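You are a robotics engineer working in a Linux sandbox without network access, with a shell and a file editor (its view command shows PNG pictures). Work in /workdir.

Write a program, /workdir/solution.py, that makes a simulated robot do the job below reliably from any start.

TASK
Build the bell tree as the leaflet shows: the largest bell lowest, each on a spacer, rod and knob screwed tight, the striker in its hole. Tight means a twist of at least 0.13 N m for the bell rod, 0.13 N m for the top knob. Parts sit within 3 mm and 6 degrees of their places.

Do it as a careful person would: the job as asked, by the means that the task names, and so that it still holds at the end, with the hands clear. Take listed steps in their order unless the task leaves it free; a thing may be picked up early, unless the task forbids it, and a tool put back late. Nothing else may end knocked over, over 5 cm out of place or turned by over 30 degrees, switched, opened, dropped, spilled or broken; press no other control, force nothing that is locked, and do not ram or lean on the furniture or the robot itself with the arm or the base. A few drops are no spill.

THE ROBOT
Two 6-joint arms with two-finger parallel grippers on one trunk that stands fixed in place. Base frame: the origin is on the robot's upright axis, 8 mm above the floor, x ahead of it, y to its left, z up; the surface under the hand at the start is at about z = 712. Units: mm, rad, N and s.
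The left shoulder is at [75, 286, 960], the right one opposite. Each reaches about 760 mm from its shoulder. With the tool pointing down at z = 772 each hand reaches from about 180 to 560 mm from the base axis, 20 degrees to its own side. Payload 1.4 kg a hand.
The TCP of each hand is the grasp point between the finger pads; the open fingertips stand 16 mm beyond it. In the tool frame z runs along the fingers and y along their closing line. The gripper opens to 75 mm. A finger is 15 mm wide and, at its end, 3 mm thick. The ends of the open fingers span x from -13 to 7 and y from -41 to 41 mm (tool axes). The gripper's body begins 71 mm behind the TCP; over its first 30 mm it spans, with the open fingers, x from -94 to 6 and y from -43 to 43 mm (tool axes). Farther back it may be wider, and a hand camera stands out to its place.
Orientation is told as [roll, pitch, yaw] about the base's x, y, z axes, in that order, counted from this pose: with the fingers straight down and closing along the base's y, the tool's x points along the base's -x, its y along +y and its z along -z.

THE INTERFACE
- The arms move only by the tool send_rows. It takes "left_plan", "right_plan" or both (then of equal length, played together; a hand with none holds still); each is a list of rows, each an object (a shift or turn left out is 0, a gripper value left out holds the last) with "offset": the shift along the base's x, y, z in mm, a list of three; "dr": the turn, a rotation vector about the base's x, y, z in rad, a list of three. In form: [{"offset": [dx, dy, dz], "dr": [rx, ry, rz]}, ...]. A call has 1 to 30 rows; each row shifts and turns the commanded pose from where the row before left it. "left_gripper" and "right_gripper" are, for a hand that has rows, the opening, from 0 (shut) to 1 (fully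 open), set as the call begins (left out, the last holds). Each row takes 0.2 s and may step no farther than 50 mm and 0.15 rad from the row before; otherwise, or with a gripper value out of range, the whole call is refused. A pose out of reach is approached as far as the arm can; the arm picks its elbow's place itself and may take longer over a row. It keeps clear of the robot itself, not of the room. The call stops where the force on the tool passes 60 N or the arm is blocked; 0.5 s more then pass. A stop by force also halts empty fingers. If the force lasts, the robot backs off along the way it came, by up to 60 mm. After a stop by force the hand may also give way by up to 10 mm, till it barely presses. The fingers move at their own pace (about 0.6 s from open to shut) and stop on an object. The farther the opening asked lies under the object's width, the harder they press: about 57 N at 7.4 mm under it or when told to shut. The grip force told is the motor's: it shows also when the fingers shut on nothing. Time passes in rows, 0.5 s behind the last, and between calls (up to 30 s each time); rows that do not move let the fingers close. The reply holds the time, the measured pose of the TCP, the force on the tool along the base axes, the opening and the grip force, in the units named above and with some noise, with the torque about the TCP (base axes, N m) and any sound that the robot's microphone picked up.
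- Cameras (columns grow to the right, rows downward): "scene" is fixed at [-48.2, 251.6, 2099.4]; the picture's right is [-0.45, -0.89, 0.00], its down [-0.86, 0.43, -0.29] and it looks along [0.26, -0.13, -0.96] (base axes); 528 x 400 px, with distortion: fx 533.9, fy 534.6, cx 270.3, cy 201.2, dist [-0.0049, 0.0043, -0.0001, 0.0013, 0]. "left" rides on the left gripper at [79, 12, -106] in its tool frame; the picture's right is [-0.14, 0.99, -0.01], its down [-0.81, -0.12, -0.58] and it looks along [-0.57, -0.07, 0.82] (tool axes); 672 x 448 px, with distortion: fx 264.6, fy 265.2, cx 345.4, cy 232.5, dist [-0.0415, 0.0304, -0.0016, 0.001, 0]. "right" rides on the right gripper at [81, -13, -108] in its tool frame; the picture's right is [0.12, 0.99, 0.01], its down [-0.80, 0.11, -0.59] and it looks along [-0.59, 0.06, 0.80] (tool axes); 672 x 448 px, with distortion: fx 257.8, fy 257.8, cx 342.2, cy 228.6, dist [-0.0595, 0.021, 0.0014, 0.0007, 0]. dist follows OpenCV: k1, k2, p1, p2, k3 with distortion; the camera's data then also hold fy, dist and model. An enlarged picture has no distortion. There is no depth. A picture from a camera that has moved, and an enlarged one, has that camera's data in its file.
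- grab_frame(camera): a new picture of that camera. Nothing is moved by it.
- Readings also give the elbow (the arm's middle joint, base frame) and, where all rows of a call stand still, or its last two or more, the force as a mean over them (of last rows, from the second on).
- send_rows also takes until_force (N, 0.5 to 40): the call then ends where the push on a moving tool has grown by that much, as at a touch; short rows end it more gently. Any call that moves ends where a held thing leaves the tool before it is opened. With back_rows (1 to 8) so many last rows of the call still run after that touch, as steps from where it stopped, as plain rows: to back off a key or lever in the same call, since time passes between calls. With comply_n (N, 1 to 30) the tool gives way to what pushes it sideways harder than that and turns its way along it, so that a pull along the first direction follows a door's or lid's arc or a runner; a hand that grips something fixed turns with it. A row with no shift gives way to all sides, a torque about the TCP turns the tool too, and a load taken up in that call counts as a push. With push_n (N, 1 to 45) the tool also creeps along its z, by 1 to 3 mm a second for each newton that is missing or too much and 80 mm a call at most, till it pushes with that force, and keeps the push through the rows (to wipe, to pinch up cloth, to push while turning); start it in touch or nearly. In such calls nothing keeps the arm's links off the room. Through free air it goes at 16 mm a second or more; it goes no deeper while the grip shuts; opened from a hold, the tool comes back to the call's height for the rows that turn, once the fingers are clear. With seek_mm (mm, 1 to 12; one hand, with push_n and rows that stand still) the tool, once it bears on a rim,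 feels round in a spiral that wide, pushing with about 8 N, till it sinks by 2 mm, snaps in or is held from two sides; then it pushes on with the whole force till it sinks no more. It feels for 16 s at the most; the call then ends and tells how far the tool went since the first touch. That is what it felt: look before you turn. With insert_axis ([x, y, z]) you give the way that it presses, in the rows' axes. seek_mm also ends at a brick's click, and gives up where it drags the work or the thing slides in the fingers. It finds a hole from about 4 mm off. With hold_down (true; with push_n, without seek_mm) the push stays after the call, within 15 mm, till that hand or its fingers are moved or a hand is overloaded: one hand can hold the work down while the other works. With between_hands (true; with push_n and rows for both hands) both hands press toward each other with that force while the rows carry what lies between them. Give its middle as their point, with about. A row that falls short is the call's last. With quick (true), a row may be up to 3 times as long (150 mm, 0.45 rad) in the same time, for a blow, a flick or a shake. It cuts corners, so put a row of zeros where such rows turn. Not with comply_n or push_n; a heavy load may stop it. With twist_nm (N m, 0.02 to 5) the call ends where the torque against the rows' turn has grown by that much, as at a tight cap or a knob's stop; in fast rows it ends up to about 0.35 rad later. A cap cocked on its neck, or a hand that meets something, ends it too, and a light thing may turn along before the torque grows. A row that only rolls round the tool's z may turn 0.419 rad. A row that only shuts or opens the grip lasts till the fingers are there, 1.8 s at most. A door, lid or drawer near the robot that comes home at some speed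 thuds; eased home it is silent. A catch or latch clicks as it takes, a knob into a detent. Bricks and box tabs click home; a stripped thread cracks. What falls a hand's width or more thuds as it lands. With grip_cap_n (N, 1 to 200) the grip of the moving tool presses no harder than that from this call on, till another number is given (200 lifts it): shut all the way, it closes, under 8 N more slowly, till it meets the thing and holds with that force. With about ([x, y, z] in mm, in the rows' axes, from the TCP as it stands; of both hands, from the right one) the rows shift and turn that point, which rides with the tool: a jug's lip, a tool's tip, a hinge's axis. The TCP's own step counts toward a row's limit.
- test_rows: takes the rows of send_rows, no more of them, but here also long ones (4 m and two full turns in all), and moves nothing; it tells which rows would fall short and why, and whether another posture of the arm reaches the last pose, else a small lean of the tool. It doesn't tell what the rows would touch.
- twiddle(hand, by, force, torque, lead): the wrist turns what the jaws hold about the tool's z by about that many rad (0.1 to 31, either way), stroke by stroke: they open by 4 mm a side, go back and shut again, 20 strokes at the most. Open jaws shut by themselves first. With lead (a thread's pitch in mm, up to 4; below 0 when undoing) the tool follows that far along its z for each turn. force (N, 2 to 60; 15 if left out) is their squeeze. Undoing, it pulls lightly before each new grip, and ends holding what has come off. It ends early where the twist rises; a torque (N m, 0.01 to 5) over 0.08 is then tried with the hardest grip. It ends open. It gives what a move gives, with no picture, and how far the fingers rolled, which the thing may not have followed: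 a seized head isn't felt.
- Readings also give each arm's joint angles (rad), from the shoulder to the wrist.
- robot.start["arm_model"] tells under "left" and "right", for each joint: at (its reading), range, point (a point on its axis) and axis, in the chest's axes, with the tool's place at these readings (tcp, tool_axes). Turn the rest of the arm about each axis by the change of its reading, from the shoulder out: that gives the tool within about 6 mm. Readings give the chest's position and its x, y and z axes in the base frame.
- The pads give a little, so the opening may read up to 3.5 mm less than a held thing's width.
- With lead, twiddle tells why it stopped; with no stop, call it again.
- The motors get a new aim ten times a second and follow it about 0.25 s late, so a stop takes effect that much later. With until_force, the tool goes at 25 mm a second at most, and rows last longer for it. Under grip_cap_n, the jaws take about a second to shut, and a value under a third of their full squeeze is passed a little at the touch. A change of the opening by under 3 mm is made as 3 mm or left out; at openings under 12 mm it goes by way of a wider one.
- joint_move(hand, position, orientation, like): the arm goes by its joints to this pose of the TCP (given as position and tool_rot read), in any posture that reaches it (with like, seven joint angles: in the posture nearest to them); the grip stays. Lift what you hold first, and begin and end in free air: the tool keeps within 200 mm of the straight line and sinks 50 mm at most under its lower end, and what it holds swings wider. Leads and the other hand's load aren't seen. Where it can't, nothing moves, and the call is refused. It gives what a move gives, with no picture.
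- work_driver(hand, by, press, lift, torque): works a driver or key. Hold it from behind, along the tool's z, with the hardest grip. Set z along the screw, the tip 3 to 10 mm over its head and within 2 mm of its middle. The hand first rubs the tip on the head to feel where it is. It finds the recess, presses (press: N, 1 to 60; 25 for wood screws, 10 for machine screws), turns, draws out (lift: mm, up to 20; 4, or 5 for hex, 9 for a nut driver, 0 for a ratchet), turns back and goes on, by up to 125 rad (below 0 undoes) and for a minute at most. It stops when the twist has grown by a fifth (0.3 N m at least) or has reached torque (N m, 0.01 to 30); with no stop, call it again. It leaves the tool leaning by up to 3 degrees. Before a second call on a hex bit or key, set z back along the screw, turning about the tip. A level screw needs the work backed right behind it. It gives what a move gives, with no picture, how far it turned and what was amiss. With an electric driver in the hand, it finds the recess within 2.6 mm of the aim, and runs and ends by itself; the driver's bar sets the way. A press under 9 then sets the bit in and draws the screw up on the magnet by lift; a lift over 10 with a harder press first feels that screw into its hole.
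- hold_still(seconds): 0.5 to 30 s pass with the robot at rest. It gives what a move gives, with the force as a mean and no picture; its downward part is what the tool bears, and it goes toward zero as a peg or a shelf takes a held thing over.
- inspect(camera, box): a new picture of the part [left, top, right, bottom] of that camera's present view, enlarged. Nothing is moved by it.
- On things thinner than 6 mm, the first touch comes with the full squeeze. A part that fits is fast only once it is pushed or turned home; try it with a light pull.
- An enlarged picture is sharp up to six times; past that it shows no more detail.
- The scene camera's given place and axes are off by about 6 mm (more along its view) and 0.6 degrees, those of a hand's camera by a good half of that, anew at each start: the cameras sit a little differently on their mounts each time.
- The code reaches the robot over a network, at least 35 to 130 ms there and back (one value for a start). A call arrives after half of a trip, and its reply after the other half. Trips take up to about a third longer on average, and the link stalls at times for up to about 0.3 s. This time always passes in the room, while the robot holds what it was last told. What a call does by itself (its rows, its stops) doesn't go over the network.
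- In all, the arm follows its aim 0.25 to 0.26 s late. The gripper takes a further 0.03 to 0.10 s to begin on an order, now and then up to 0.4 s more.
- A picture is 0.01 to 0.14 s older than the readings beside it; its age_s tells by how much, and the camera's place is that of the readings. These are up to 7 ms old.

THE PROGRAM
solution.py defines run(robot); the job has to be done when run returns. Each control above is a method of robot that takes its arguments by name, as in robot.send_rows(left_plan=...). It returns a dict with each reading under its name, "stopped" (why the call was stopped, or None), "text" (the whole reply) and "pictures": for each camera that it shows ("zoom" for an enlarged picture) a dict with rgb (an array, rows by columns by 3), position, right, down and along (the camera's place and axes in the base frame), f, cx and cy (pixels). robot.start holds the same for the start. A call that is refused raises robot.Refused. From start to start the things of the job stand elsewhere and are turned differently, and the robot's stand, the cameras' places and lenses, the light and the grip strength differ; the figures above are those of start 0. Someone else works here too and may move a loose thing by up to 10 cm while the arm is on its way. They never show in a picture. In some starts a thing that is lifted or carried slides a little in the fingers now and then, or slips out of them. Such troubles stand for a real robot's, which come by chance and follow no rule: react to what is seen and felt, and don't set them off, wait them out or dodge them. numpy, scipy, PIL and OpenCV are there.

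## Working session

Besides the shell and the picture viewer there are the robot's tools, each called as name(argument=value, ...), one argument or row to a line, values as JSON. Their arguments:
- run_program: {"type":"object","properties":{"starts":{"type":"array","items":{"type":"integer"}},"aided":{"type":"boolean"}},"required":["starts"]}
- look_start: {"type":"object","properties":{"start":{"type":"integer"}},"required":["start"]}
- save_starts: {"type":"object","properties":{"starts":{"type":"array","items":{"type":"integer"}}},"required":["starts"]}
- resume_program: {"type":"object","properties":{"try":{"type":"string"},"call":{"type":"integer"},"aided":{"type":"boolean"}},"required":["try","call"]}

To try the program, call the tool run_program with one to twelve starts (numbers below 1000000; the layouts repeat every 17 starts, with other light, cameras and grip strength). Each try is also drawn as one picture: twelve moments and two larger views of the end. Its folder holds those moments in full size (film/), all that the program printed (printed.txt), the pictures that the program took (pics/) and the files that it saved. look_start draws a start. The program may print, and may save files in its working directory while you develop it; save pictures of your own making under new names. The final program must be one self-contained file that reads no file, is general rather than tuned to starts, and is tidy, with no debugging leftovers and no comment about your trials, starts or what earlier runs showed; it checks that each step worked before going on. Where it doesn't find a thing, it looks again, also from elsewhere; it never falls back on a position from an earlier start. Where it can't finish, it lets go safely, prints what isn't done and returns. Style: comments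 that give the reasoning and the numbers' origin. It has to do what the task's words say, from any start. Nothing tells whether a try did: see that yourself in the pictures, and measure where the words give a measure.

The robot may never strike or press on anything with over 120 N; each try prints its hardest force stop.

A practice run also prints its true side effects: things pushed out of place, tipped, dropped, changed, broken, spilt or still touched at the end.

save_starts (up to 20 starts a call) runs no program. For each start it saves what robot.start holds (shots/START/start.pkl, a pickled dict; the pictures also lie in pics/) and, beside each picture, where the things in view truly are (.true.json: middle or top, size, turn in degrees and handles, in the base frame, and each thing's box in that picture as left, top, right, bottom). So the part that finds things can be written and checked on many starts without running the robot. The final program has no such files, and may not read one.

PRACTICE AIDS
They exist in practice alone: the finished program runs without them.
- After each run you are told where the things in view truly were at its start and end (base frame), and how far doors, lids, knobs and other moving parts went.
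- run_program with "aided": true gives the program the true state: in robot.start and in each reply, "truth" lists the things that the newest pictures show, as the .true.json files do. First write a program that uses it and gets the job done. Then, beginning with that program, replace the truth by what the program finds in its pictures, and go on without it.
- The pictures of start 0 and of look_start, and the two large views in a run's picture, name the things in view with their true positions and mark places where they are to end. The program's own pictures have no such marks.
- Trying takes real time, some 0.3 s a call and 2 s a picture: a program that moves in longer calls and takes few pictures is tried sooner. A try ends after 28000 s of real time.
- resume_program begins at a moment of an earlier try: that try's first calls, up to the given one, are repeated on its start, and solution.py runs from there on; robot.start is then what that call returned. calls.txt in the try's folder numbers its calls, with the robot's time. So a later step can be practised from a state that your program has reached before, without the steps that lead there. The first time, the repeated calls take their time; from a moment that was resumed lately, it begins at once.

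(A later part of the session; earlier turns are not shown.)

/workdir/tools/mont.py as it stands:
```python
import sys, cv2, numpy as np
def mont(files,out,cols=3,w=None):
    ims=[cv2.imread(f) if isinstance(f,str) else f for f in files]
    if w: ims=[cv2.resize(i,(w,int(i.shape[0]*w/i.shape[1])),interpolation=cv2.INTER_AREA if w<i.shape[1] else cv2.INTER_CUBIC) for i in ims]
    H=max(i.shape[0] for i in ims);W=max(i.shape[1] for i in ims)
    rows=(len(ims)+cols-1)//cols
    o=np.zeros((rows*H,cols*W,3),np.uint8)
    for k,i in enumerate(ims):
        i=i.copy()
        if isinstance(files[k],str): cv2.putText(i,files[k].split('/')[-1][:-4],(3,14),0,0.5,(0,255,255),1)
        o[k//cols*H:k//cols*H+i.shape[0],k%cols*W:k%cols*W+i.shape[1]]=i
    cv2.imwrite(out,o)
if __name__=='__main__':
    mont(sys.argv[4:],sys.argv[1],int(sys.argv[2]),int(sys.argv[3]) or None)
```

View /workdir/my/m.png

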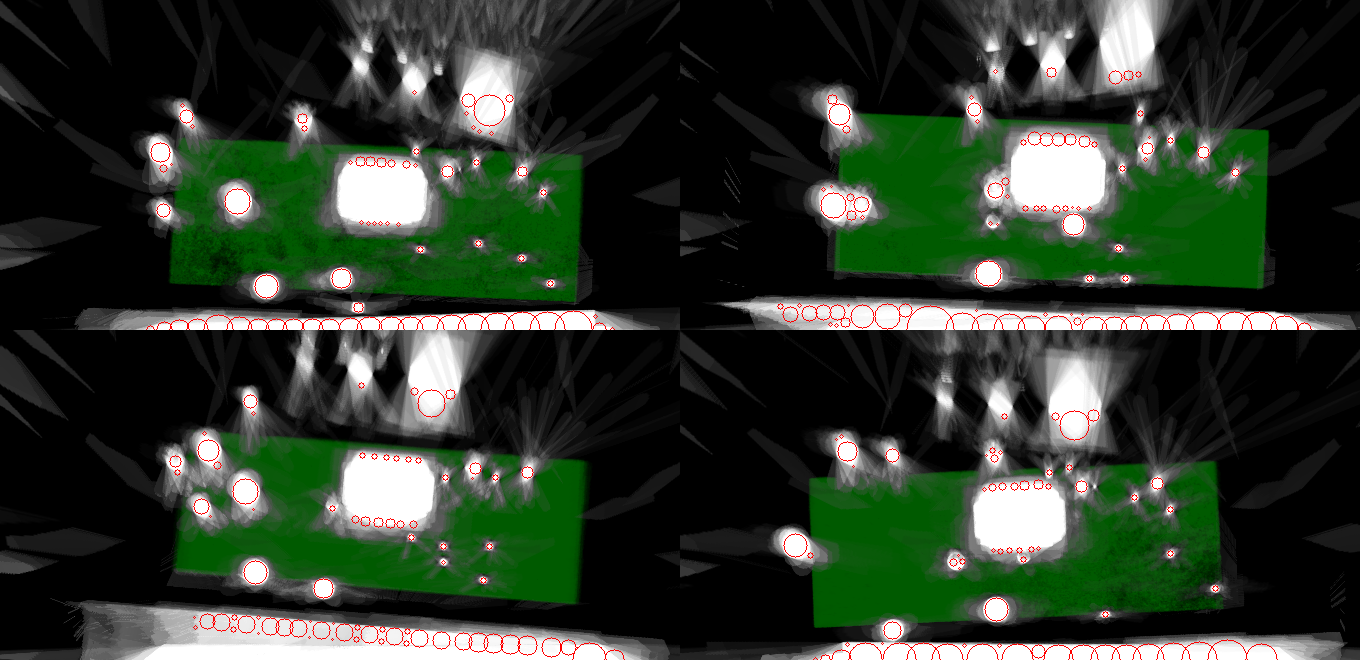

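```bash
cd /workdir && ls -la . src tools dev my runs | head -120 && cat tools/build.sh tools/off.py
```

```text
.:
total 108
drwxr-xr-x 11 agent agent  4096 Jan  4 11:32 .
drwxr-xr-x 22 root  root   4096 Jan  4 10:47 ..
drwxr-xr-x  2 agent agent  4096 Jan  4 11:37 __pycache__
-rw-r--r--  1 agent agent 26361 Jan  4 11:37 core.py
drwxr-xr-x  2 agent agent  4096 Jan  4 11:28 dev
-rw-r--r--  1 agent agent  3825 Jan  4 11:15 lib0.py
drwxr-xr-x  2 agent agent  4096 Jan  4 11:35 my
drwxr-xr-x  2 agent agent  4096 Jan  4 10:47 pics
drwxr-xr-x 13 agent agent  4096 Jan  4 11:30 runs
drwxr-xr-x 59 agent agent  4096 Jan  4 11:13 shots
-rw-r--r--  1 agent agent 26361 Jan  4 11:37 solution.py
drwxr-xr-x  2 agent agent  4096 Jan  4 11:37 src
drwxr-xr-x  3 agent agent  4096 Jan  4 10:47 start0
drwxr-xr-x  2 agent agent  4096 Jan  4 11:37 tools

dev:
total 8
drwxr-xr-x  2 agent agent 4096 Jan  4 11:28 .
drwxr-xr-x 11 agent agent 4096 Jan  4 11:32 ..

my:
total 207708
drwxr-xr-x  2 agent agent     4096 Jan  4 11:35 .
drwxr-xr-x 11 agent agent     4096 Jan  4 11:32 ..
-rw-r--r--  1 agent agent     1181 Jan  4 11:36 a.txt
-rw-r--r--  1 agent agent 39783706 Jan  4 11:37 cal_0.pkl
-rw-r--r--  1 agent agent 39785698 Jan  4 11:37 cal_10.pkl
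-rw-r--r--  1 agent agent 39785890 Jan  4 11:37 cal_15.pkl
-rw-r--r--  1 agent agent 39785482 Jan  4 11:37 cal_3.pkl
-rw-r--r--  1 agent agent 39784522 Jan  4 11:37 cal_9.pkl
-rw-r--r--  1 agent agent   757205 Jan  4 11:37 m.png
-rw-r--r--  1 agent agent  2755497 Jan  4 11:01 ov0.png
-rw-r--r--  1 agent agent  2460196 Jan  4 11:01 ov1.png
-rw-r--r--  1 agent agent  3843745 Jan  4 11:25 sfm_007_start13.pkl
-rw-r--r--  1 agent agent  3919838 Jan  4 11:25 sfm_007_start2.pkl

runs:
total 52
drwxr-xr-x 13 agent agent 4096 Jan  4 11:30 .
drwxr-xr-x 11 agent agent 4096 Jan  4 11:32 ..
drwxr-xr-x  3 agent agent 4096 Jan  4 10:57 002_start1
drwxr-xr-x  4 agent agent 4096 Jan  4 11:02 003_start3
drwxr-xr-x  4 agent agent 4096 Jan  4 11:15 006_start13
drwxr-xr-x  4 agent agent 4096 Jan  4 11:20 007_start13
drwxr-xr-x  4 agent agent 4096 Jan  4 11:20 007_start2
drwxr-xr-x  4 agent agent 4096 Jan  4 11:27 008_start13
drwxr-xr-x  4 agent agent 4096 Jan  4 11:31 009_start0
drwxr-xr-x  4 agent agent 4096 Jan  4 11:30 009_start10
drwxr-xr-x  4 agent agent 4096 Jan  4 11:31 009_start15
drwxr-xr-x  4 agent agent 4096 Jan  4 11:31 009_start3
drwxr-xr-x  4 agent agent 4096 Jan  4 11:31 009_start9

src:
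total 40
drwxr-xr-x  2 agent agent  4096 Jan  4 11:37 .
drwxr-xr-x 11 agent agent  4096 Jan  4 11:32 ..
-rw-r--r--  1 agent agent  6158 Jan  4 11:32 a_geom.py
-rw-r--r--  1 agent agent  3338 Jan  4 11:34 b_view.py
-rw-r--r--  1 agent agent 11524 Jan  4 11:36 c_calib.py
-rw-r--r--  1 agent agent  5341 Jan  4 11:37 e_survey.py

tools:
total 72
drwxr-xr-x  2 agent agent 4096 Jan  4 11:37 .
drwxr-xr-x 11 agent agent 4096 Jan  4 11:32 ..
-rwxr-xr-x  1 agent agent  115 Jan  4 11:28 build.sh
-rw-r--r--  1 agent agent 3264 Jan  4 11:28 design.py
-rw-r--r--  1 agent agent 2060 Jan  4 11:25 fit.py
-rw-r--r--  1 agent agent 2343 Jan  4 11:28 k2.py
-rw-r--r--  1 agent agent  771 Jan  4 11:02 mont.py
-rw-r--r--  1 agent agent  239 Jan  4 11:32 off.py
-rw-r--r--  1 agent agent 1085 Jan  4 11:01 overview.py
-rw-r--r--  1 agent agent 1677 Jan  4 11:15 reach.py
-rw-r--r--  1 agent agent 4193 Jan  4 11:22 sfm.py
-rw-r--r--  1 agent agent 1469 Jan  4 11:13 stats.py
-rw-r--r--  1 agent agent 1191 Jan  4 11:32 t_cal.py
-rw-r--r--  1 agent agent 1348 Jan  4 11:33 t_f.py
-rw-r--r--  1 agent agent 1484 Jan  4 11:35 t_g.py
-rw-r--r--  1 agent agent  943 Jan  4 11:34 t_ortho.py
-rw-r--r--  1 agent agent 1289 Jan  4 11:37 t_surv.py
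#!/bin/bash
cd /workdir; cat src/*.py > core.py; cat core.py "$@" > solution.py; python3 -m py_compile solution.py
import sys,pickle,glob,time,os; sys.path[:0]=['/workdir','/workdir/tools']
os.system('/workdir/tools/build.sh')
from core import *
from stats import things
from mont import mont
np.set_printoptions(precision=2,suppress=True,linewidth=200)
```

```bash
cd /workdir && cat src/a_geom.py src/b_view.py
```

```text
import itertools

import cv2
import numpy as np
from scipy import ndimage, sparse
from scipy.optimize import least_squares
from scipy.spatial.transform import Rotation

UP = np.array([0.0, 0.0, 1.0])
HANDS = ("left", "right")


class Trouble(Exception):
    """A step did not work; the text tells what was seen or felt."""


# ------------------------------------------------------------------ geometry
# Poses are 4 x 4 matrices, lengths mm, angles rad.

def unit(v):
    v = np.asarray(v, float)
    return v / np.maximum(np.linalg.norm(v, axis=-1, keepdims=True), 1e-12)


def norm(v):
    return np.linalg.norm(v, axis=-1)


def angle(a, b):
    return np.arccos(np.clip(np.sum(unit(a) * unit(b), axis=-1), -1, 1))


def turn(vector):
    return Rotation.from_rotvec(vector).as_matrix()


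def turn_vector(matrix):
    return Rotation.from_matrix(matrix).as_rotvec()


def turn_onto(a, b):
    """The least turn that takes direction a to direction b."""
    return turn(unit(np.cross(a, b) + [1e-9, 0, 0]) * angle(a, b))


def pose(rotation=np.eye(3), place=(0, 0, 0)):
    shape = np.broadcast_shapes(np.shape(rotation)[:-2], np.shape(place)[:-1])
    result = np.zeros(shape + (4, 4))
    result[..., :3, :3], result[..., :3, 3], result[..., 3, 3] = rotation, place, 1
    return result


def shifted(frame, by):
    return pose(place=by) @ frame


def turned(frame, vector, about):
    rotation = turn(vector)
    return pose(rotation, about - rotation @ about) @ frame


def apply(frame, points):
    points = np.asarray(points, float)
    if points.ndim == 1:
        return frame[..., :3, :3] @ points + frame[..., :3, 3]
    return points @ np.swapaxes(frame[..., :3, :3], -1, -2) + frame[..., None, :3, 3]


def straight(start, end, step, step_angle=0.1):
    """Poses on the straight way from start (left out) to end."""
    shift = end[:3, 3] - start[:3, 3]
    spin = turn_vector(end[:3, :3] @ start[:3, :3].T)
    count = int(max(1, np.ceil(norm(shift) / step), np.ceil(norm(spin) / step_angle)))
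    share = np.arange(1, count + 1)[:, None] / count
    return pose(turn(share * spin) @ start[:3, :3], start[:3, 3] + share * shift)


inverse = np.linalg.inv


# ---------------------------------------------------------------- kinematics
# Link lengths and joint ranges are those of robot.start["arm_model"]. The six angles here are: swing about the
# upright, shoulder, elbow, wrist pitch, wrist side tilt (0 in the middle) and roll.

ARM_FOOT = {"left": np.array([60.0, 300.0, 960.0]), "right": np.array([60.0, -300.0, 960.0])}
SHOULDER_OUT, UPPER_ARM, FOREARM, ELBOW_CRANK, WRIST_LINK = 20.0, 264.0, 252.25, 0.2402, 74.0
WRIST_TO_TCP = np.array([44.0, 0.0, 166.3])
JOINT_RANGE = np.array([[-2.5, -1.53, 0.45, -1.535, -1.3, -2.059], [2.5, 2.05, 3.05, 1.535, 1.3, 2.059]])


def forward(hand, q):
    """Tool pose, and each joint's point and axis, for joint angles q[..., 6]."""
    q = np.asarray(q, float)
    zero = np.zeros_like(q[..., 0])
    out = np.stack([np.cos(q[..., 0]), np.sin(q[..., 0]), zero], -1)
    side = np.cross(UP, out)

    def leaning(by):
        return np.sin(by)[..., None] * out + np.cos(by)[..., None] * UP

    shoulder = ARM_FOOT[hand] + SHOULDER_OUT * out
    elbow = shoulder + UPPER_ARM * leaning(q[..., 1])
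    pitch = elbow + FOREARM * leaning(q[..., 1] + q[..., 2] - ELBOW_CRANK)
    link = leaning(q[..., 1] + q[..., 2] + q[..., 3])
    wrist = pitch + WRIST_LINK * link
    across = np.cross(side, link)
    tilt, roll = q[..., 4, None], q[..., 5, None]
    z = np.cos(tilt) * link - np.sin(tilt) * side
    x = np.cos(roll) * across + np.sin(roll) * np.cross(z, across)
    rotation = np.stack([x, np.cross(z, x), z], -1)
    points = np.stack([shoulder - SHOULDER_OUT * out, shoulder, elbow, pitch, wrist, wrist], -2)
    axes = np.stack([0 * out + UP, side, side, side, across, z], -2)
    return pose(rotation, wrist + rotation @ WRIST_TO_TCP), points, axes


def joint_angles(hand, tool):
    """Joint angles (elbow up) for tool poses; out of reach the elbow comes out straight, which is out of range."""
    rotation = tool[..., :3, :3]
    x, z = rotation[..., 0], rotation[..., 2]
    wrist = tool[..., :3, 3] - rotation @ WRIST_TO_TCP - ARM_FOOT[hand]
    out = unit(wrist * [1, 1, 0])
    side = np.cross(UP, out)
    lean = np.arctan2(np.sum(z * out, -1), z[..., 2]) % (2 * np.pi)
    r = norm(wrist[..., :2]) - SHOULDER_OUT - WRIST_LINK * np.sin(lean)
    h = wrist[..., 2] - WRIST_LINK * np.cos(lean)
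    bend = np.arccos(np.clip((r * r + h * h - UPPER_ARM ** 2 - FOREARM ** 2) / (2 * UPPER_ARM * FOREARM), -1, 1))
    shoulder = np.arctan2(r, h) - np.arctan2(FOREARM * np.sin(bend), UPPER_ARM + FOREARM * np.cos(bend))
    across = np.cos(lean)[..., None] * out - np.sin(lean)[..., None] * UP
    return np.stack([np.arctan2(out[..., 1], out[..., 0]), shoulder, bend + ELBOW_CRANK,
                     lean - shoulder - bend - ELBOW_CRANK, -np.arcsin(np.clip(np.sum(z * side, -1), -1, 1)),
                     np.arctan2(np.sum(x * np.cross(z, across), -1), np.sum(x * across, -1))], -1)


def joint_room(q):
    """How far the joint nearest to an end of its range is from it."""
    return np.minimum(q - JOINT_RANGE[0], JOINT_RANGE[1] - q).min(-1)


# The gripper in tool axes, from the task's figures and as the other hand's camera sees it. A finger is a wedge;
# each row is z, the x of its back and its thickness there. Its front, toward the camera, is straight at x = 7.
FINGER_SECTIONS = [(16, -4, 3), (0, -20, 5), (-12, -32, 7.5), (-38, -64, 17), (-52, -96, 20), (-71, -96, 20)]
FINGER_FRONT = 7.0


def box_corners(*spans):
    return np.array(list(itertools.product(*spans)), float)


def gripper_pieces(opening):
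    """Corners of convex pieces that make up the fingers, the gripper's body and the wrist."""
    pieces = [np.vstack([box_corners((FINGER_FRONT, back), side * (opening / 2 + np.array([0, thick])), [z])
                         for z, back, thick in pair])
              for side in (-1, 1) for pair in zip(FINGER_SECTIONS, FINGER_SECTIONS[1:])]
    return pieces + [box_corners((-94, 7), (-46, 46), (-82, -58)), box_corners((-92, -13), (-31, 31), (-195, -82))]


# ------------------------------------------------------------------ pictures

class View:
    """A picture with its lens data and the pose of its camera (x right, y down, z along the view)."""

    def __init__(self, picture):
        self.rgb = np.asarray(picture["rgb"])
        self.focal = np.array([picture["f"], picture.get("fy", picture["f"])], float)
        self.centre = np.array([picture["cx"], picture["cy"]]) - 0.5      # cx and cy count from the first pixel's corner
        self.dist = np.array(picture.get("dist", np.zeros(5)), float)
        self.size = np.array(self.rgb.shape[1::-1])
        axes = np.column_stack([picture["right"], picture["down"], picture["along"]])
        self.frame = pose(Rotation.from_matrix(axes).as_matrix(), picture["position"])
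        # Filled in by the arm that took the picture:
        self.hand = self.joints = self.play = self.tool = self.opening = None
        self.white = np.ones(3)

    @property
    def place(self):
        return self.frame[:3, 3]

    def local(self, points):
        return (np.asarray(points, float) - self.place) @ self.frame[:3, :3]

    def project(self, points):
        local = self.local(points)
        depth = np.maximum(local[..., 2], 1e-3)
        x, y = local[..., 0] / depth, local[..., 1] / depth
        # The lens polynomial only holds within the picture; far outside it must not fold points back in.
        x, y = np.clip(x, -3, 3), np.clip(y, -3, 3)
        r2 = np.minimum(x * x + y * y, 4)
        k1, k2, p1, p2, k3 = self.dist
        gain = 1 + r2 * (k1 + r2 * (k2 + r2 * k3))
        return self.centre + self.focal * np.stack([x * gain + 2 * p1 * x * y + p2 * (r2 + 2 * x * x),
                                                    y * gain + p1 * (r2 + 2 * y * y) + 2 * p2 * x * y], -1)

    def sights(self, pixels):
        """Lines of sight in the camera's axes, scaled to depth 1."""
        matrix = np.array([[self.focal[0], 0, self.centre[0]], [0, self.focal[1], self.centre[1]], [0, 0, 1]])
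        flat = cv2.undistortPointsIter(np.asarray(pixels, float).reshape(-1, 1, 2), matrix, self.dist, None, None,
                                       (cv2.TERM_CRITERIA_COUNT, 20, 0)).reshape(-1, 2)
        return np.column_stack([flat, np.ones(len(flat))])

    def rays(self, pixels):
        return unit(self.sights(pixels) @ self.frame[:3, :3].T)

    def inside(self, pixels, border=0):
        return np.all((pixels >= border) & (pixels <= self.size - 1 - border), axis=-1)

    def pixels_per_mm(self, point):
        return self.focal[0] / np.maximum(self.local(point)[..., 2], 1)


def sample(image, pixels):
    """Image values at pixels[rows, columns, 2], interpolated."""
    return cv2.remap(image, np.asarray(pixels, np.float32), None, cv2.INTER_LINEAR, borderMode=cv2.BORDER_REPLICATE)


def nearest_to_lines(starts, directions, groups=None):
    """For each group of lines, the point nearest to them all."""
    groups = np.zeros(len(starts), int) if groups is None else groups
    across = np.eye(3) - directions[:, :, None] * directions[:, None, :]
    matrix, target = np.zeros((groups.max() + 1, 3, 3)), np.zeros((groups.max() + 1, 3, 1))
    np.add.at(matrix, groups, across)
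    np.add.at(target, groups, across @ starts[:, :, None])
    return np.linalg.solve(matrix + 1e-9 * np.eye(3), target)[:, :, 0]
```

```bash
cd /workdir && cat src/c_calib.py src/e_survey.py
```

```text
# ---------------------------------------------------------- self-calibration
# The readings come from the motors. The links stand off them by an offset in each joint, by a sag under the
# hand's weight and by the play of the swing joint, and the camera sits a little off its told place. All that is
# found anew at each start, from the fingertips in the hand's own camera and from pictures of the table.

FINGER_END = np.array([6.3, 1.6, 14.8])     # middle of the last 1.5 mm of a finger as its camera sees it; y from the pad
HAND_WEIGHT_AT = np.array([-44.0, 0.0, -120.0])
SWING_PLAY = 0.0025
# Expected size of: 6 offsets, 4 sags (at a lever of 300 mm), the play, 3 turns of the camera on its bracket,
# 2 tilts and 3 shifts of the arm's foot.
ERROR_MEAN = np.r_[np.radians([0, 0, 0, 0, 0, 0, -0.35, -0.05, -1.2, -3, -0.1, 0, 0, 0, 0, 0]), 0, 0, 0]
ERROR_SPREAD = np.r_[np.radians([2, 1, 1, 4, 3, 4, 0.2, 0.25, 0.6, 1.3, 0.04, 0.25, 0.25, 0.25, 0.25, 0.25]), 3, 3, 3]
JOINT_SCATTER = np.radians([0.05, 0.04, 0.05, 0.06, 0.08, 0.08])


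class ArmModel:
    """Turns poses as they are read into true ones, and back."""

    def __init__(self, hand, start):
        told = start["arm_model"][hand]
        tool = pose(Rotation.from_matrix(np.transpose(told["tool_axes"])).as_matrix(),
                    np.add(told["tcp"], ARM_FOOT[hand] * UP))
        self.hand = hand
        self.told_mount = inverse(tool) @ View(start["pictures"][hand]).frame
        self.mount_shift = np.zeros(3)
        self.errors = ERROR_MEAN.copy()

    def mount(self, errors=None):
        """The camera in tool axes. It turns about the fingertips, since those were measured directly."""
        errors = self.errors if errors is None else errors
        return turned(shifted(self.told_mount, self.mount_shift), errors[11:14], FINGER_END * [1, 0, 1])

    def joint_error(self, q, play, errors=None):
        errors = self.errors if errors is None else errors
        tool, points, axes = forward(self.hand, q)
        lever = np.cross(axes, apply(tool, HAND_WEIGHT_AT)[..., None, :] - points)[..., 2] / 300
        return errors[:6] + lever * np.r_[0, errors[6:10], 0] + np.multiply.outer(play, np.eye(6)[0]) * errors[10]

    def foot(self, errors=None):
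        errors = self.errors if errors is None else errors
        return turned(pose(place=errors[16:]), np.r_[errors[14:16], 0], ARM_FOOT[self.hand])

    def true_pose(self, q, play=0.0, errors=None):
        """Where the tool is when the joints read q. play is -1 or 1 after a swing one way or the other."""
        return self.foot(errors) @ forward(self.hand, q + self.joint_error(q, play, errors))[0]

    def read_joints(self, true):
        """What the joints read when the tool truly has this pose."""
        q = joint_angles(self.hand, inverse(self.foot()) @ true)
        return q - self.joint_error(q - self.joint_error(q, 0.0), 0.0)

    def register(self, view, play):
        """Give a new picture the true poses of its camera and tool."""
        view.hand, view.play = self.hand, play
        view.joints = joint_angles(self.hand, view.frame @ inverse(self.told_mount))
        self.correct(view)

    def correct(self, view, scatter=0.0):
        view.tool = self.true_pose(view.joints + scatter, view.play)
        view.frame = view.tool @ self.mount()

    def fit_mount(self, sightings):
        """Shift the camera so that its lines of sight meet the fingertips; gives the worst miss."""
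        tips, sights = map(np.array, zip(*sightings))
        rays = unit(sights @ self.told_mount[:3, :3].T)
        place = nearest_to_lines(tips, rays)[0]
        self.mount_shift = place - self.told_mount[:3, 3]
        return norm(np.cross(tips - place, rays)).max()


def finger_end(side, opening):
    return FINGER_END * [1, side, 1] + [0, side * opening / 2, 0]


def find_finger_end(view, side):
    """Line of sight to a fingertip: the black finger rises from the picture's lower edge against a light ground."""
    expected = apply(view.tool, finger_end(side, view.opening))
    pixel, scale = view.project(expected), view.pixels_per_mm(expected)
    across = unit(view.project(expected + view.tool[:3, 1]) - pixel)
    offsets = np.stack(np.meshgrid(*map(np.arange, view.size)), -1) - pixel
    sideways, outward = offsets @ across / scale, offsets @ [across[1], -across[0]] / scale
    window = (np.abs(sideways) < 10) & (np.abs(outward + 2) < 13)
    grey = cv2.GaussianBlur(view.rgb.astype(np.float32).mean(2), (0, 0), 0.8)
    black, ground = np.percentile(grey[window], [1, 60])
    labels, count = ndimage.label(ndimage.binary_opening(window & (grey < 0.8 * black + 0.2 * ground), iterations=3))
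    if count == 0 or black > 0.6 * ground:
        return None
    core = labels == 1 + np.bincount(labels.ravel())[1:].argmax()
    finger = ndimage.binary_dilation(core, iterations=int(1.5 * scale), mask=grey < 0.5 * (black + ground))
    end = np.sort(outward[finger])[-8:].mean()
    weight = np.clip((outward[finger] - end + 1.5) * scale + 0.5, 0, 1)
    return view.sights(pixel + np.average(offsets[finger], axis=0, weights=weight))[0]


def gripper_mask(view, margin=1.5):
    """Where the camera sees its own gripper."""
    mask = np.zeros(view.size[::-1], np.uint8)
    for piece in gripper_pieces(view.opening):
        pixels = np.clip(view.project(apply(view.tool, piece)), -2e4, 2e4)
        cv2.fillConvexPoly(mask, cv2.convexHull(np.round(pixels).astype(np.int32)), 1)
    reach = int(round(margin * view.pixels_per_mm(view.tool[:3, 3])))
    return cv2.dilate(mask, cv2.getStructuringElement(cv2.MORPH_ELLIPSE, (2 * reach + 1,) * 2)) > 0


def feature_tracks(views):
    """Spots that are seen in several pictures: arrays of picture number, spot number and line of sight."""
    sift = cv2.SIFT_create(600, contrastThreshold=0.015, enable_precise_upscale=True)
    sights, looks = [], []
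    for view in views:
        free = (~gripper_mask(view, 8)).astype(np.uint8)
        spots, look = sift.detectAndCompute(cv2.cvtColor(view.rgb, cv2.COLOR_RGB2GRAY), free)
        sights.append(view.sights([spot.pt for spot in spots]) if spots else np.zeros((0, 3)))
        looks.append(np.sqrt(look / look.sum(1, keepdims=True)) if spots else np.zeros((0, 128)))
    first = np.cumsum([0] + [len(s) for s in sights])
    links = []
    for i, j in itertools.combinations([k for k in range(len(views)) if len(sights[k]) > 20], 2):
        unlike = 1 - looks[i] @ looks[j].T
        partner, two = unlike.argmin(1), np.partition(unlike, 1, axis=1)
        mine = np.nonzero((unlike.argmin(0)[partner] == np.arange(len(partner))) & (two[:, 0] < 0.55 * two[:, 1]))[0]
        if len(mine) < 18:
            continue
        _, fits = cv2.findEssentialMat(sights[i][mine, :2], sights[j][partner[mine], :2], np.eye(3),
                                       cv2.USAC_MAGSAC, 0.999, 1 / views[i].focal[0])
        if fits is not None and np.count_nonzero(fits) >= 16:
            links += [(two[k, 0], first[i] + k, first[j] + partner[k]) for k in mine[fits.ravel() > 0]]
    # Join the best links first, and never two spots of one picture: the leaflet repeats its drawings.
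    picture = np.repeat(np.arange(len(views)), np.diff(first))
    groups = [{int(p): k} for k, p in enumerate(picture)]
    for _, a, b in sorted(links):
        if not groups[a].keys() & groups[b].keys():
            joined = {**groups[a], **groups[b]}
            for k in joined.values():
                groups[k] = joined
    keep = np.array([len(group) >= 4 for group in groups], bool)
    if keep.sum() < 300:
        raise Trouble("the pictures share too few spots to calibrate the arms")
    spot = np.unique(np.array([min(group.values()) for group in groups])[keep], return_inverse=True)[1]
    return picture[keep], spot, np.vstack(sights)[keep]


def calibrate(models, views):
    """Bundle adjustment of both arms' errors; gives, for each hand, how many sightings fit within a pixel."""
    picture, spot, sight = feature_tracks(views)
    count, size = len(views), len(ERROR_MEAN)
    joints, play = np.array([v.joints for v in views]), np.array([v.play for v in views])
    side = np.array([HANDS.index(v.hand) for v in views])
    focal = np.array([v.focal[0] for v in views])[picture]
    mean = np.r_[ERROR_MEAN, ERROR_MEAN, np.zeros(6 * count)]
    spread = np.r_[ERROR_SPREAD, ERROR_SPREAD, np.tile(JOINT_SCATTER, count)]

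    def cameras(state):
        values, frames = mean + spread * state, np.zeros((count, 4, 4))
        for k, hand in enumerate(HANDS):
            own, errors = side == k, values[k * size:(k + 1) * size]
            q = joints[own] + values[2 * size:].reshape(-1, 6)[own]
            frames[own] = models[hand].true_pose(q, play[own], errors) @ models[hand].mount(errors)
        return frames

    def blocks(values, column, columns):
        return sparse.bsr_matrix((values, column, np.arange(len(column) + 1)),
                                 shape=(len(column) * values.shape[1], columns * values.shape[2])).tocsr()

    state = np.zeros(len(mean))
    frames = cameras(state)
    points = nearest_to_lines(frames[picture, :3, 3], unit((frames[picture, :3, :3] @ sight[..., None])[..., 0]), spot)
    # Misses start at some 20 pixels (4 degrees); what counts as a mismatch is narrowed down from there.
    for tolerance in (30, 30, 20, 10, 6, 4, 3, 2, 1.5, 1, 1, 0.7, 0.7, 0.7):
        slope = np.zeros((6 * count, len(state)))
        for k in range(len(state)):
            moved = cameras(state + 1e-3 * (np.arange(len(state)) == k))
            slope[:, k] = 1e3 * np.hstack([moved[:, :3, 3] - frames[:, :3, 3], turn_vector(
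                moved[:, :3, :3] @ np.swapaxes(frames[:, :3, :3], 1, 2))]).ravel()
        to_local = np.swapaxes(frames[picture, :3, :3], 1, 2)
        reach = points[spot] - frames[picture, :3, 3]
        local = (to_local @ reach[..., None])[..., 0]
        depth = np.maximum(local[:, 2:], 100)
        flat = local[:, :2] / depth
        miss = focal[:, None] * (flat - sight[:, :2])
        weight = (local[:, 2] > 100) / np.sqrt(tolerance ** 2 + 2 * norm(miss) ** 2)
        by_point = (to_local[:, :2] - flat[..., None] * to_local[:, 2:]) * (weight * focal / depth[:, 0])[:, None, None]
        by_camera = blocks(np.concatenate([-by_point, np.cross(by_point, reach[:, None])], 2), picture, count)
        stiffness = np.tile(1e-6 * np.eye(3), (len(points), 1, 1))
        np.add.at(stiffness, spot, np.swapaxes(by_point, 1, 2) @ by_point)
        give = blocks(inverse(stiffness), np.arange(len(points)), len(points))
        by_point, pull = blocks(by_point, spot, len(points)), (miss * weight[:, None]).ravel()
        coupling = (by_camera.T @ by_point).toarray()
        reduced = (by_camera.T @ by_camera).toarray() - coupling @ (give @ coupling.T)
        gradient = by_camera.T @ pull - coupling @ (give @ (by_point.T @ pull))
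        step = -np.linalg.solve(slope.T @ reduced @ slope + np.eye(len(state)), slope.T @ gradient + state)
        points -= (give @ (by_point.T @ pull + coupling.T @ (slope @ step))).reshape(-1, 3)
        state += step
        frames = cameras(state)
    values = mean + spread * state
    for k, hand in enumerate(HANDS):
        models[hand].errors = values[k * size:(k + 1) * size]
    for view, scatter in zip(views, values[2 * size:].reshape(-1, 6)):
        models[view.hand].correct(view, scatter)
    good = norm(miss) < 1
    return np.bincount(side[picture[good]], minlength=2), points[np.bincount(spot[good], minlength=len(points)) >= 5]


# ------------------------------------------------------- survey of the table
# Each picture is sorted by colour into mat, table and things. A spot in space holds a thing if nearly all the
# pictures that show it agree, which drops the leaflet's drawings, the floor and the arms.

CELL = 2.0
GRID_X, GRID_Y = np.arange(130, 790, CELL), np.arange(-600, 760, CELL)
GRID_Z = np.arange(696, 800, 4.0)      # the table's top is near 712, give or take the robot's stand


def white_of(views):
    """A camera's colour cast, from the brightest of what it sees: the white table and walls."""
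    casts = []
    for view in views:
        rgb = view.rgb[::4, ::4].reshape(-1, 3).astype(float)
        rgb = rgb[rgb.max(1) < 250]
        casts.append(np.median(rgb[rgb.sum(1) >= np.percentile(rgb.sum(1), 70)], axis=0))
    return np.median(np.array(casts) / np.mean(casts, axis=1, keepdims=True), axis=0)


def colour_classes(view):
    """Masks of what is neither mat nor table, of the green mat, and of brown wood."""
    rgb = cv2.GaussianBlur(view.rgb.astype(np.float32), (0, 0), 0.7) / view.white
    red, green, blue = np.moveaxis(np.log(rgb + 8), -1, 0)
    grey = rgb.mean(2)
    reddish, yellowish = red - green, (red + green) / 2 - blue
    dark = grey < 0.36 * np.percentile(grey, 85)
    coloured = (reddish > 0.13) | (reddish < -0.42) | (yellowish > 0.27) | (yellowish < -0.2)
    mat = ~coloured & ~dark & (reddish < -0.085)
    wood = (reddish > 0.18) & (green - blue < 0.9 * reddish) & (grey < 0.62 * np.percentile(grey, 85))
    return np.stack([coloured | dark, mat, wood], -1)


def agreement(views):
    """For each grid cell [z, x, y] and colour class, the share of the pictures that show that class there."""
    votes = np.zeros((len(GRID_Z), len(GRID_X), len(GRID_Y), 4), np.float32)
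    # The projection is smooth: it is worked out for every tenth cell and interpolated between them.
    coarse_x, coarse_y = (axis[0] + CELL * (np.arange(-10, len(axis) + 10, 10) + 4.5) for axis in (GRID_X, GRID_Y))
    for view in views:
        free = ~gripper_mask(view, 2)
        free[[0, -1]] = free[:, [0, -1]] = False
        layers = (np.dstack([colour_classes(view), free]) & free[..., None]).astype(np.float32)
        for level, z in enumerate(GRID_Z):
            points = np.stack(np.meshgrid(coarse_x, coarse_y, [z], indexing="ij"), -1)[:, :, 0]
            steepness = unit(view.place - points)[..., 2:] ** 2     # flat views show a thing's neighbours over it
            fine = cv2.resize(np.dstack([view.project(points), steepness]).astype(np.float32), None, fx=10, fy=10)
            fine = fine[10:10 + len(GRID_X), 10:10 + len(GRID_Y)]
            votes[level] += sample(layers, fine[..., :2]) * fine[..., 2:]
    return votes[..., :3] / np.maximum(votes[..., 3:], 1.0)


class Slab:
    """A level rectangular block: the pose of its top's middle (y along its length) and its half sizes."""

    def __init__(self, frame, half):
        self.frame, self.half = frame, np.array(half, float)

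    @property
    def top(self):
        return self.frame[2, 3]

    def local(self, points):
        return (points - self.frame[:3, 3]) @ self.frame[:3, :3]

    def beyond(self, points):
        """How far points lie outside the rectangle, seen from above (below 0 within it)."""
        return (np.abs(self.local(points)[..., :2]) - self.half).max(-1)


def largest_slab(shares, what):
    """The largest patch of a colour class, at the height where the pictures agree best on its outline."""
    found = []
    for z, share in zip(GRID_Z, shares):
        patch = cv2.morphologyEx((share > 0.5).astype(np.uint8), cv2.MORPH_OPEN, np.ones((15, 15)))
        outlines = cv2.findContours(patch, cv2.RETR_EXTERNAL, cv2.CHAIN_APPROX_NONE)[0]
        if outlines:
            outline = max(outlines, key=cv2.contourArea)
            slope = np.hypot(*np.gradient(share))[outline[:, 0, 1], outline[:, 0, 0]]
            found.append((slope.mean() * cv2.contourArea(outline), z, outline[:, 0, ::-1].astype(np.float32)))
    if not found:
        raise Trouble(f"the {what} is not in the pictures")
    _, z, outline = max(found, key=lambda item: item[0])
    middle, size, degrees = cv2.minAreaRect(outline)
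    yaw = (np.radians(degrees + 90 * (size[0] > size[1])) + np.pi / 2) % np.pi - np.pi / 2
    place = [GRID_X[0] + CELL * middle[0], GRID_Y[0] + CELL * middle[1], z]
    return Slab(pose(turn(UP * yaw), place), np.sort(size) * CELL / 2)


def lumps(shares, allowed):
    """Middles and rough radii of the things on the table. allowed(points) tells where to look."""
    points = np.moveaxis(np.stack(np.meshgrid(GRID_X, GRID_Y, GRID_Z, indexing="ij"), -1), 2, 0)
    solid = ndimage.gaussian_filter(shares, (0.5, 0.7, 0.7)) > 0.7
    solid[solid] = allowed(points[solid])
    depth = CELL * np.array([cv2.distanceTransform(ndimage.binary_fill_holes(level).astype(np.uint8), cv2.DIST_L2, 5)
                             for level in solid])
    smooth = ndimage.gaussian_filter(depth, (1.2, 1, 1))
    points, depth, smooth = points[depth > 0], depth[depth > 0], smooth[depth > 0]
    found = []
    while len(smooth) and smooth.max() > 1.8:
        best = smooth.argmax()
        found.append((points[best], depth[best]))
        smooth[norm((points - points[best])[:, :2]) < 1.15 * depth[best] + 7] = 0
    return found
```

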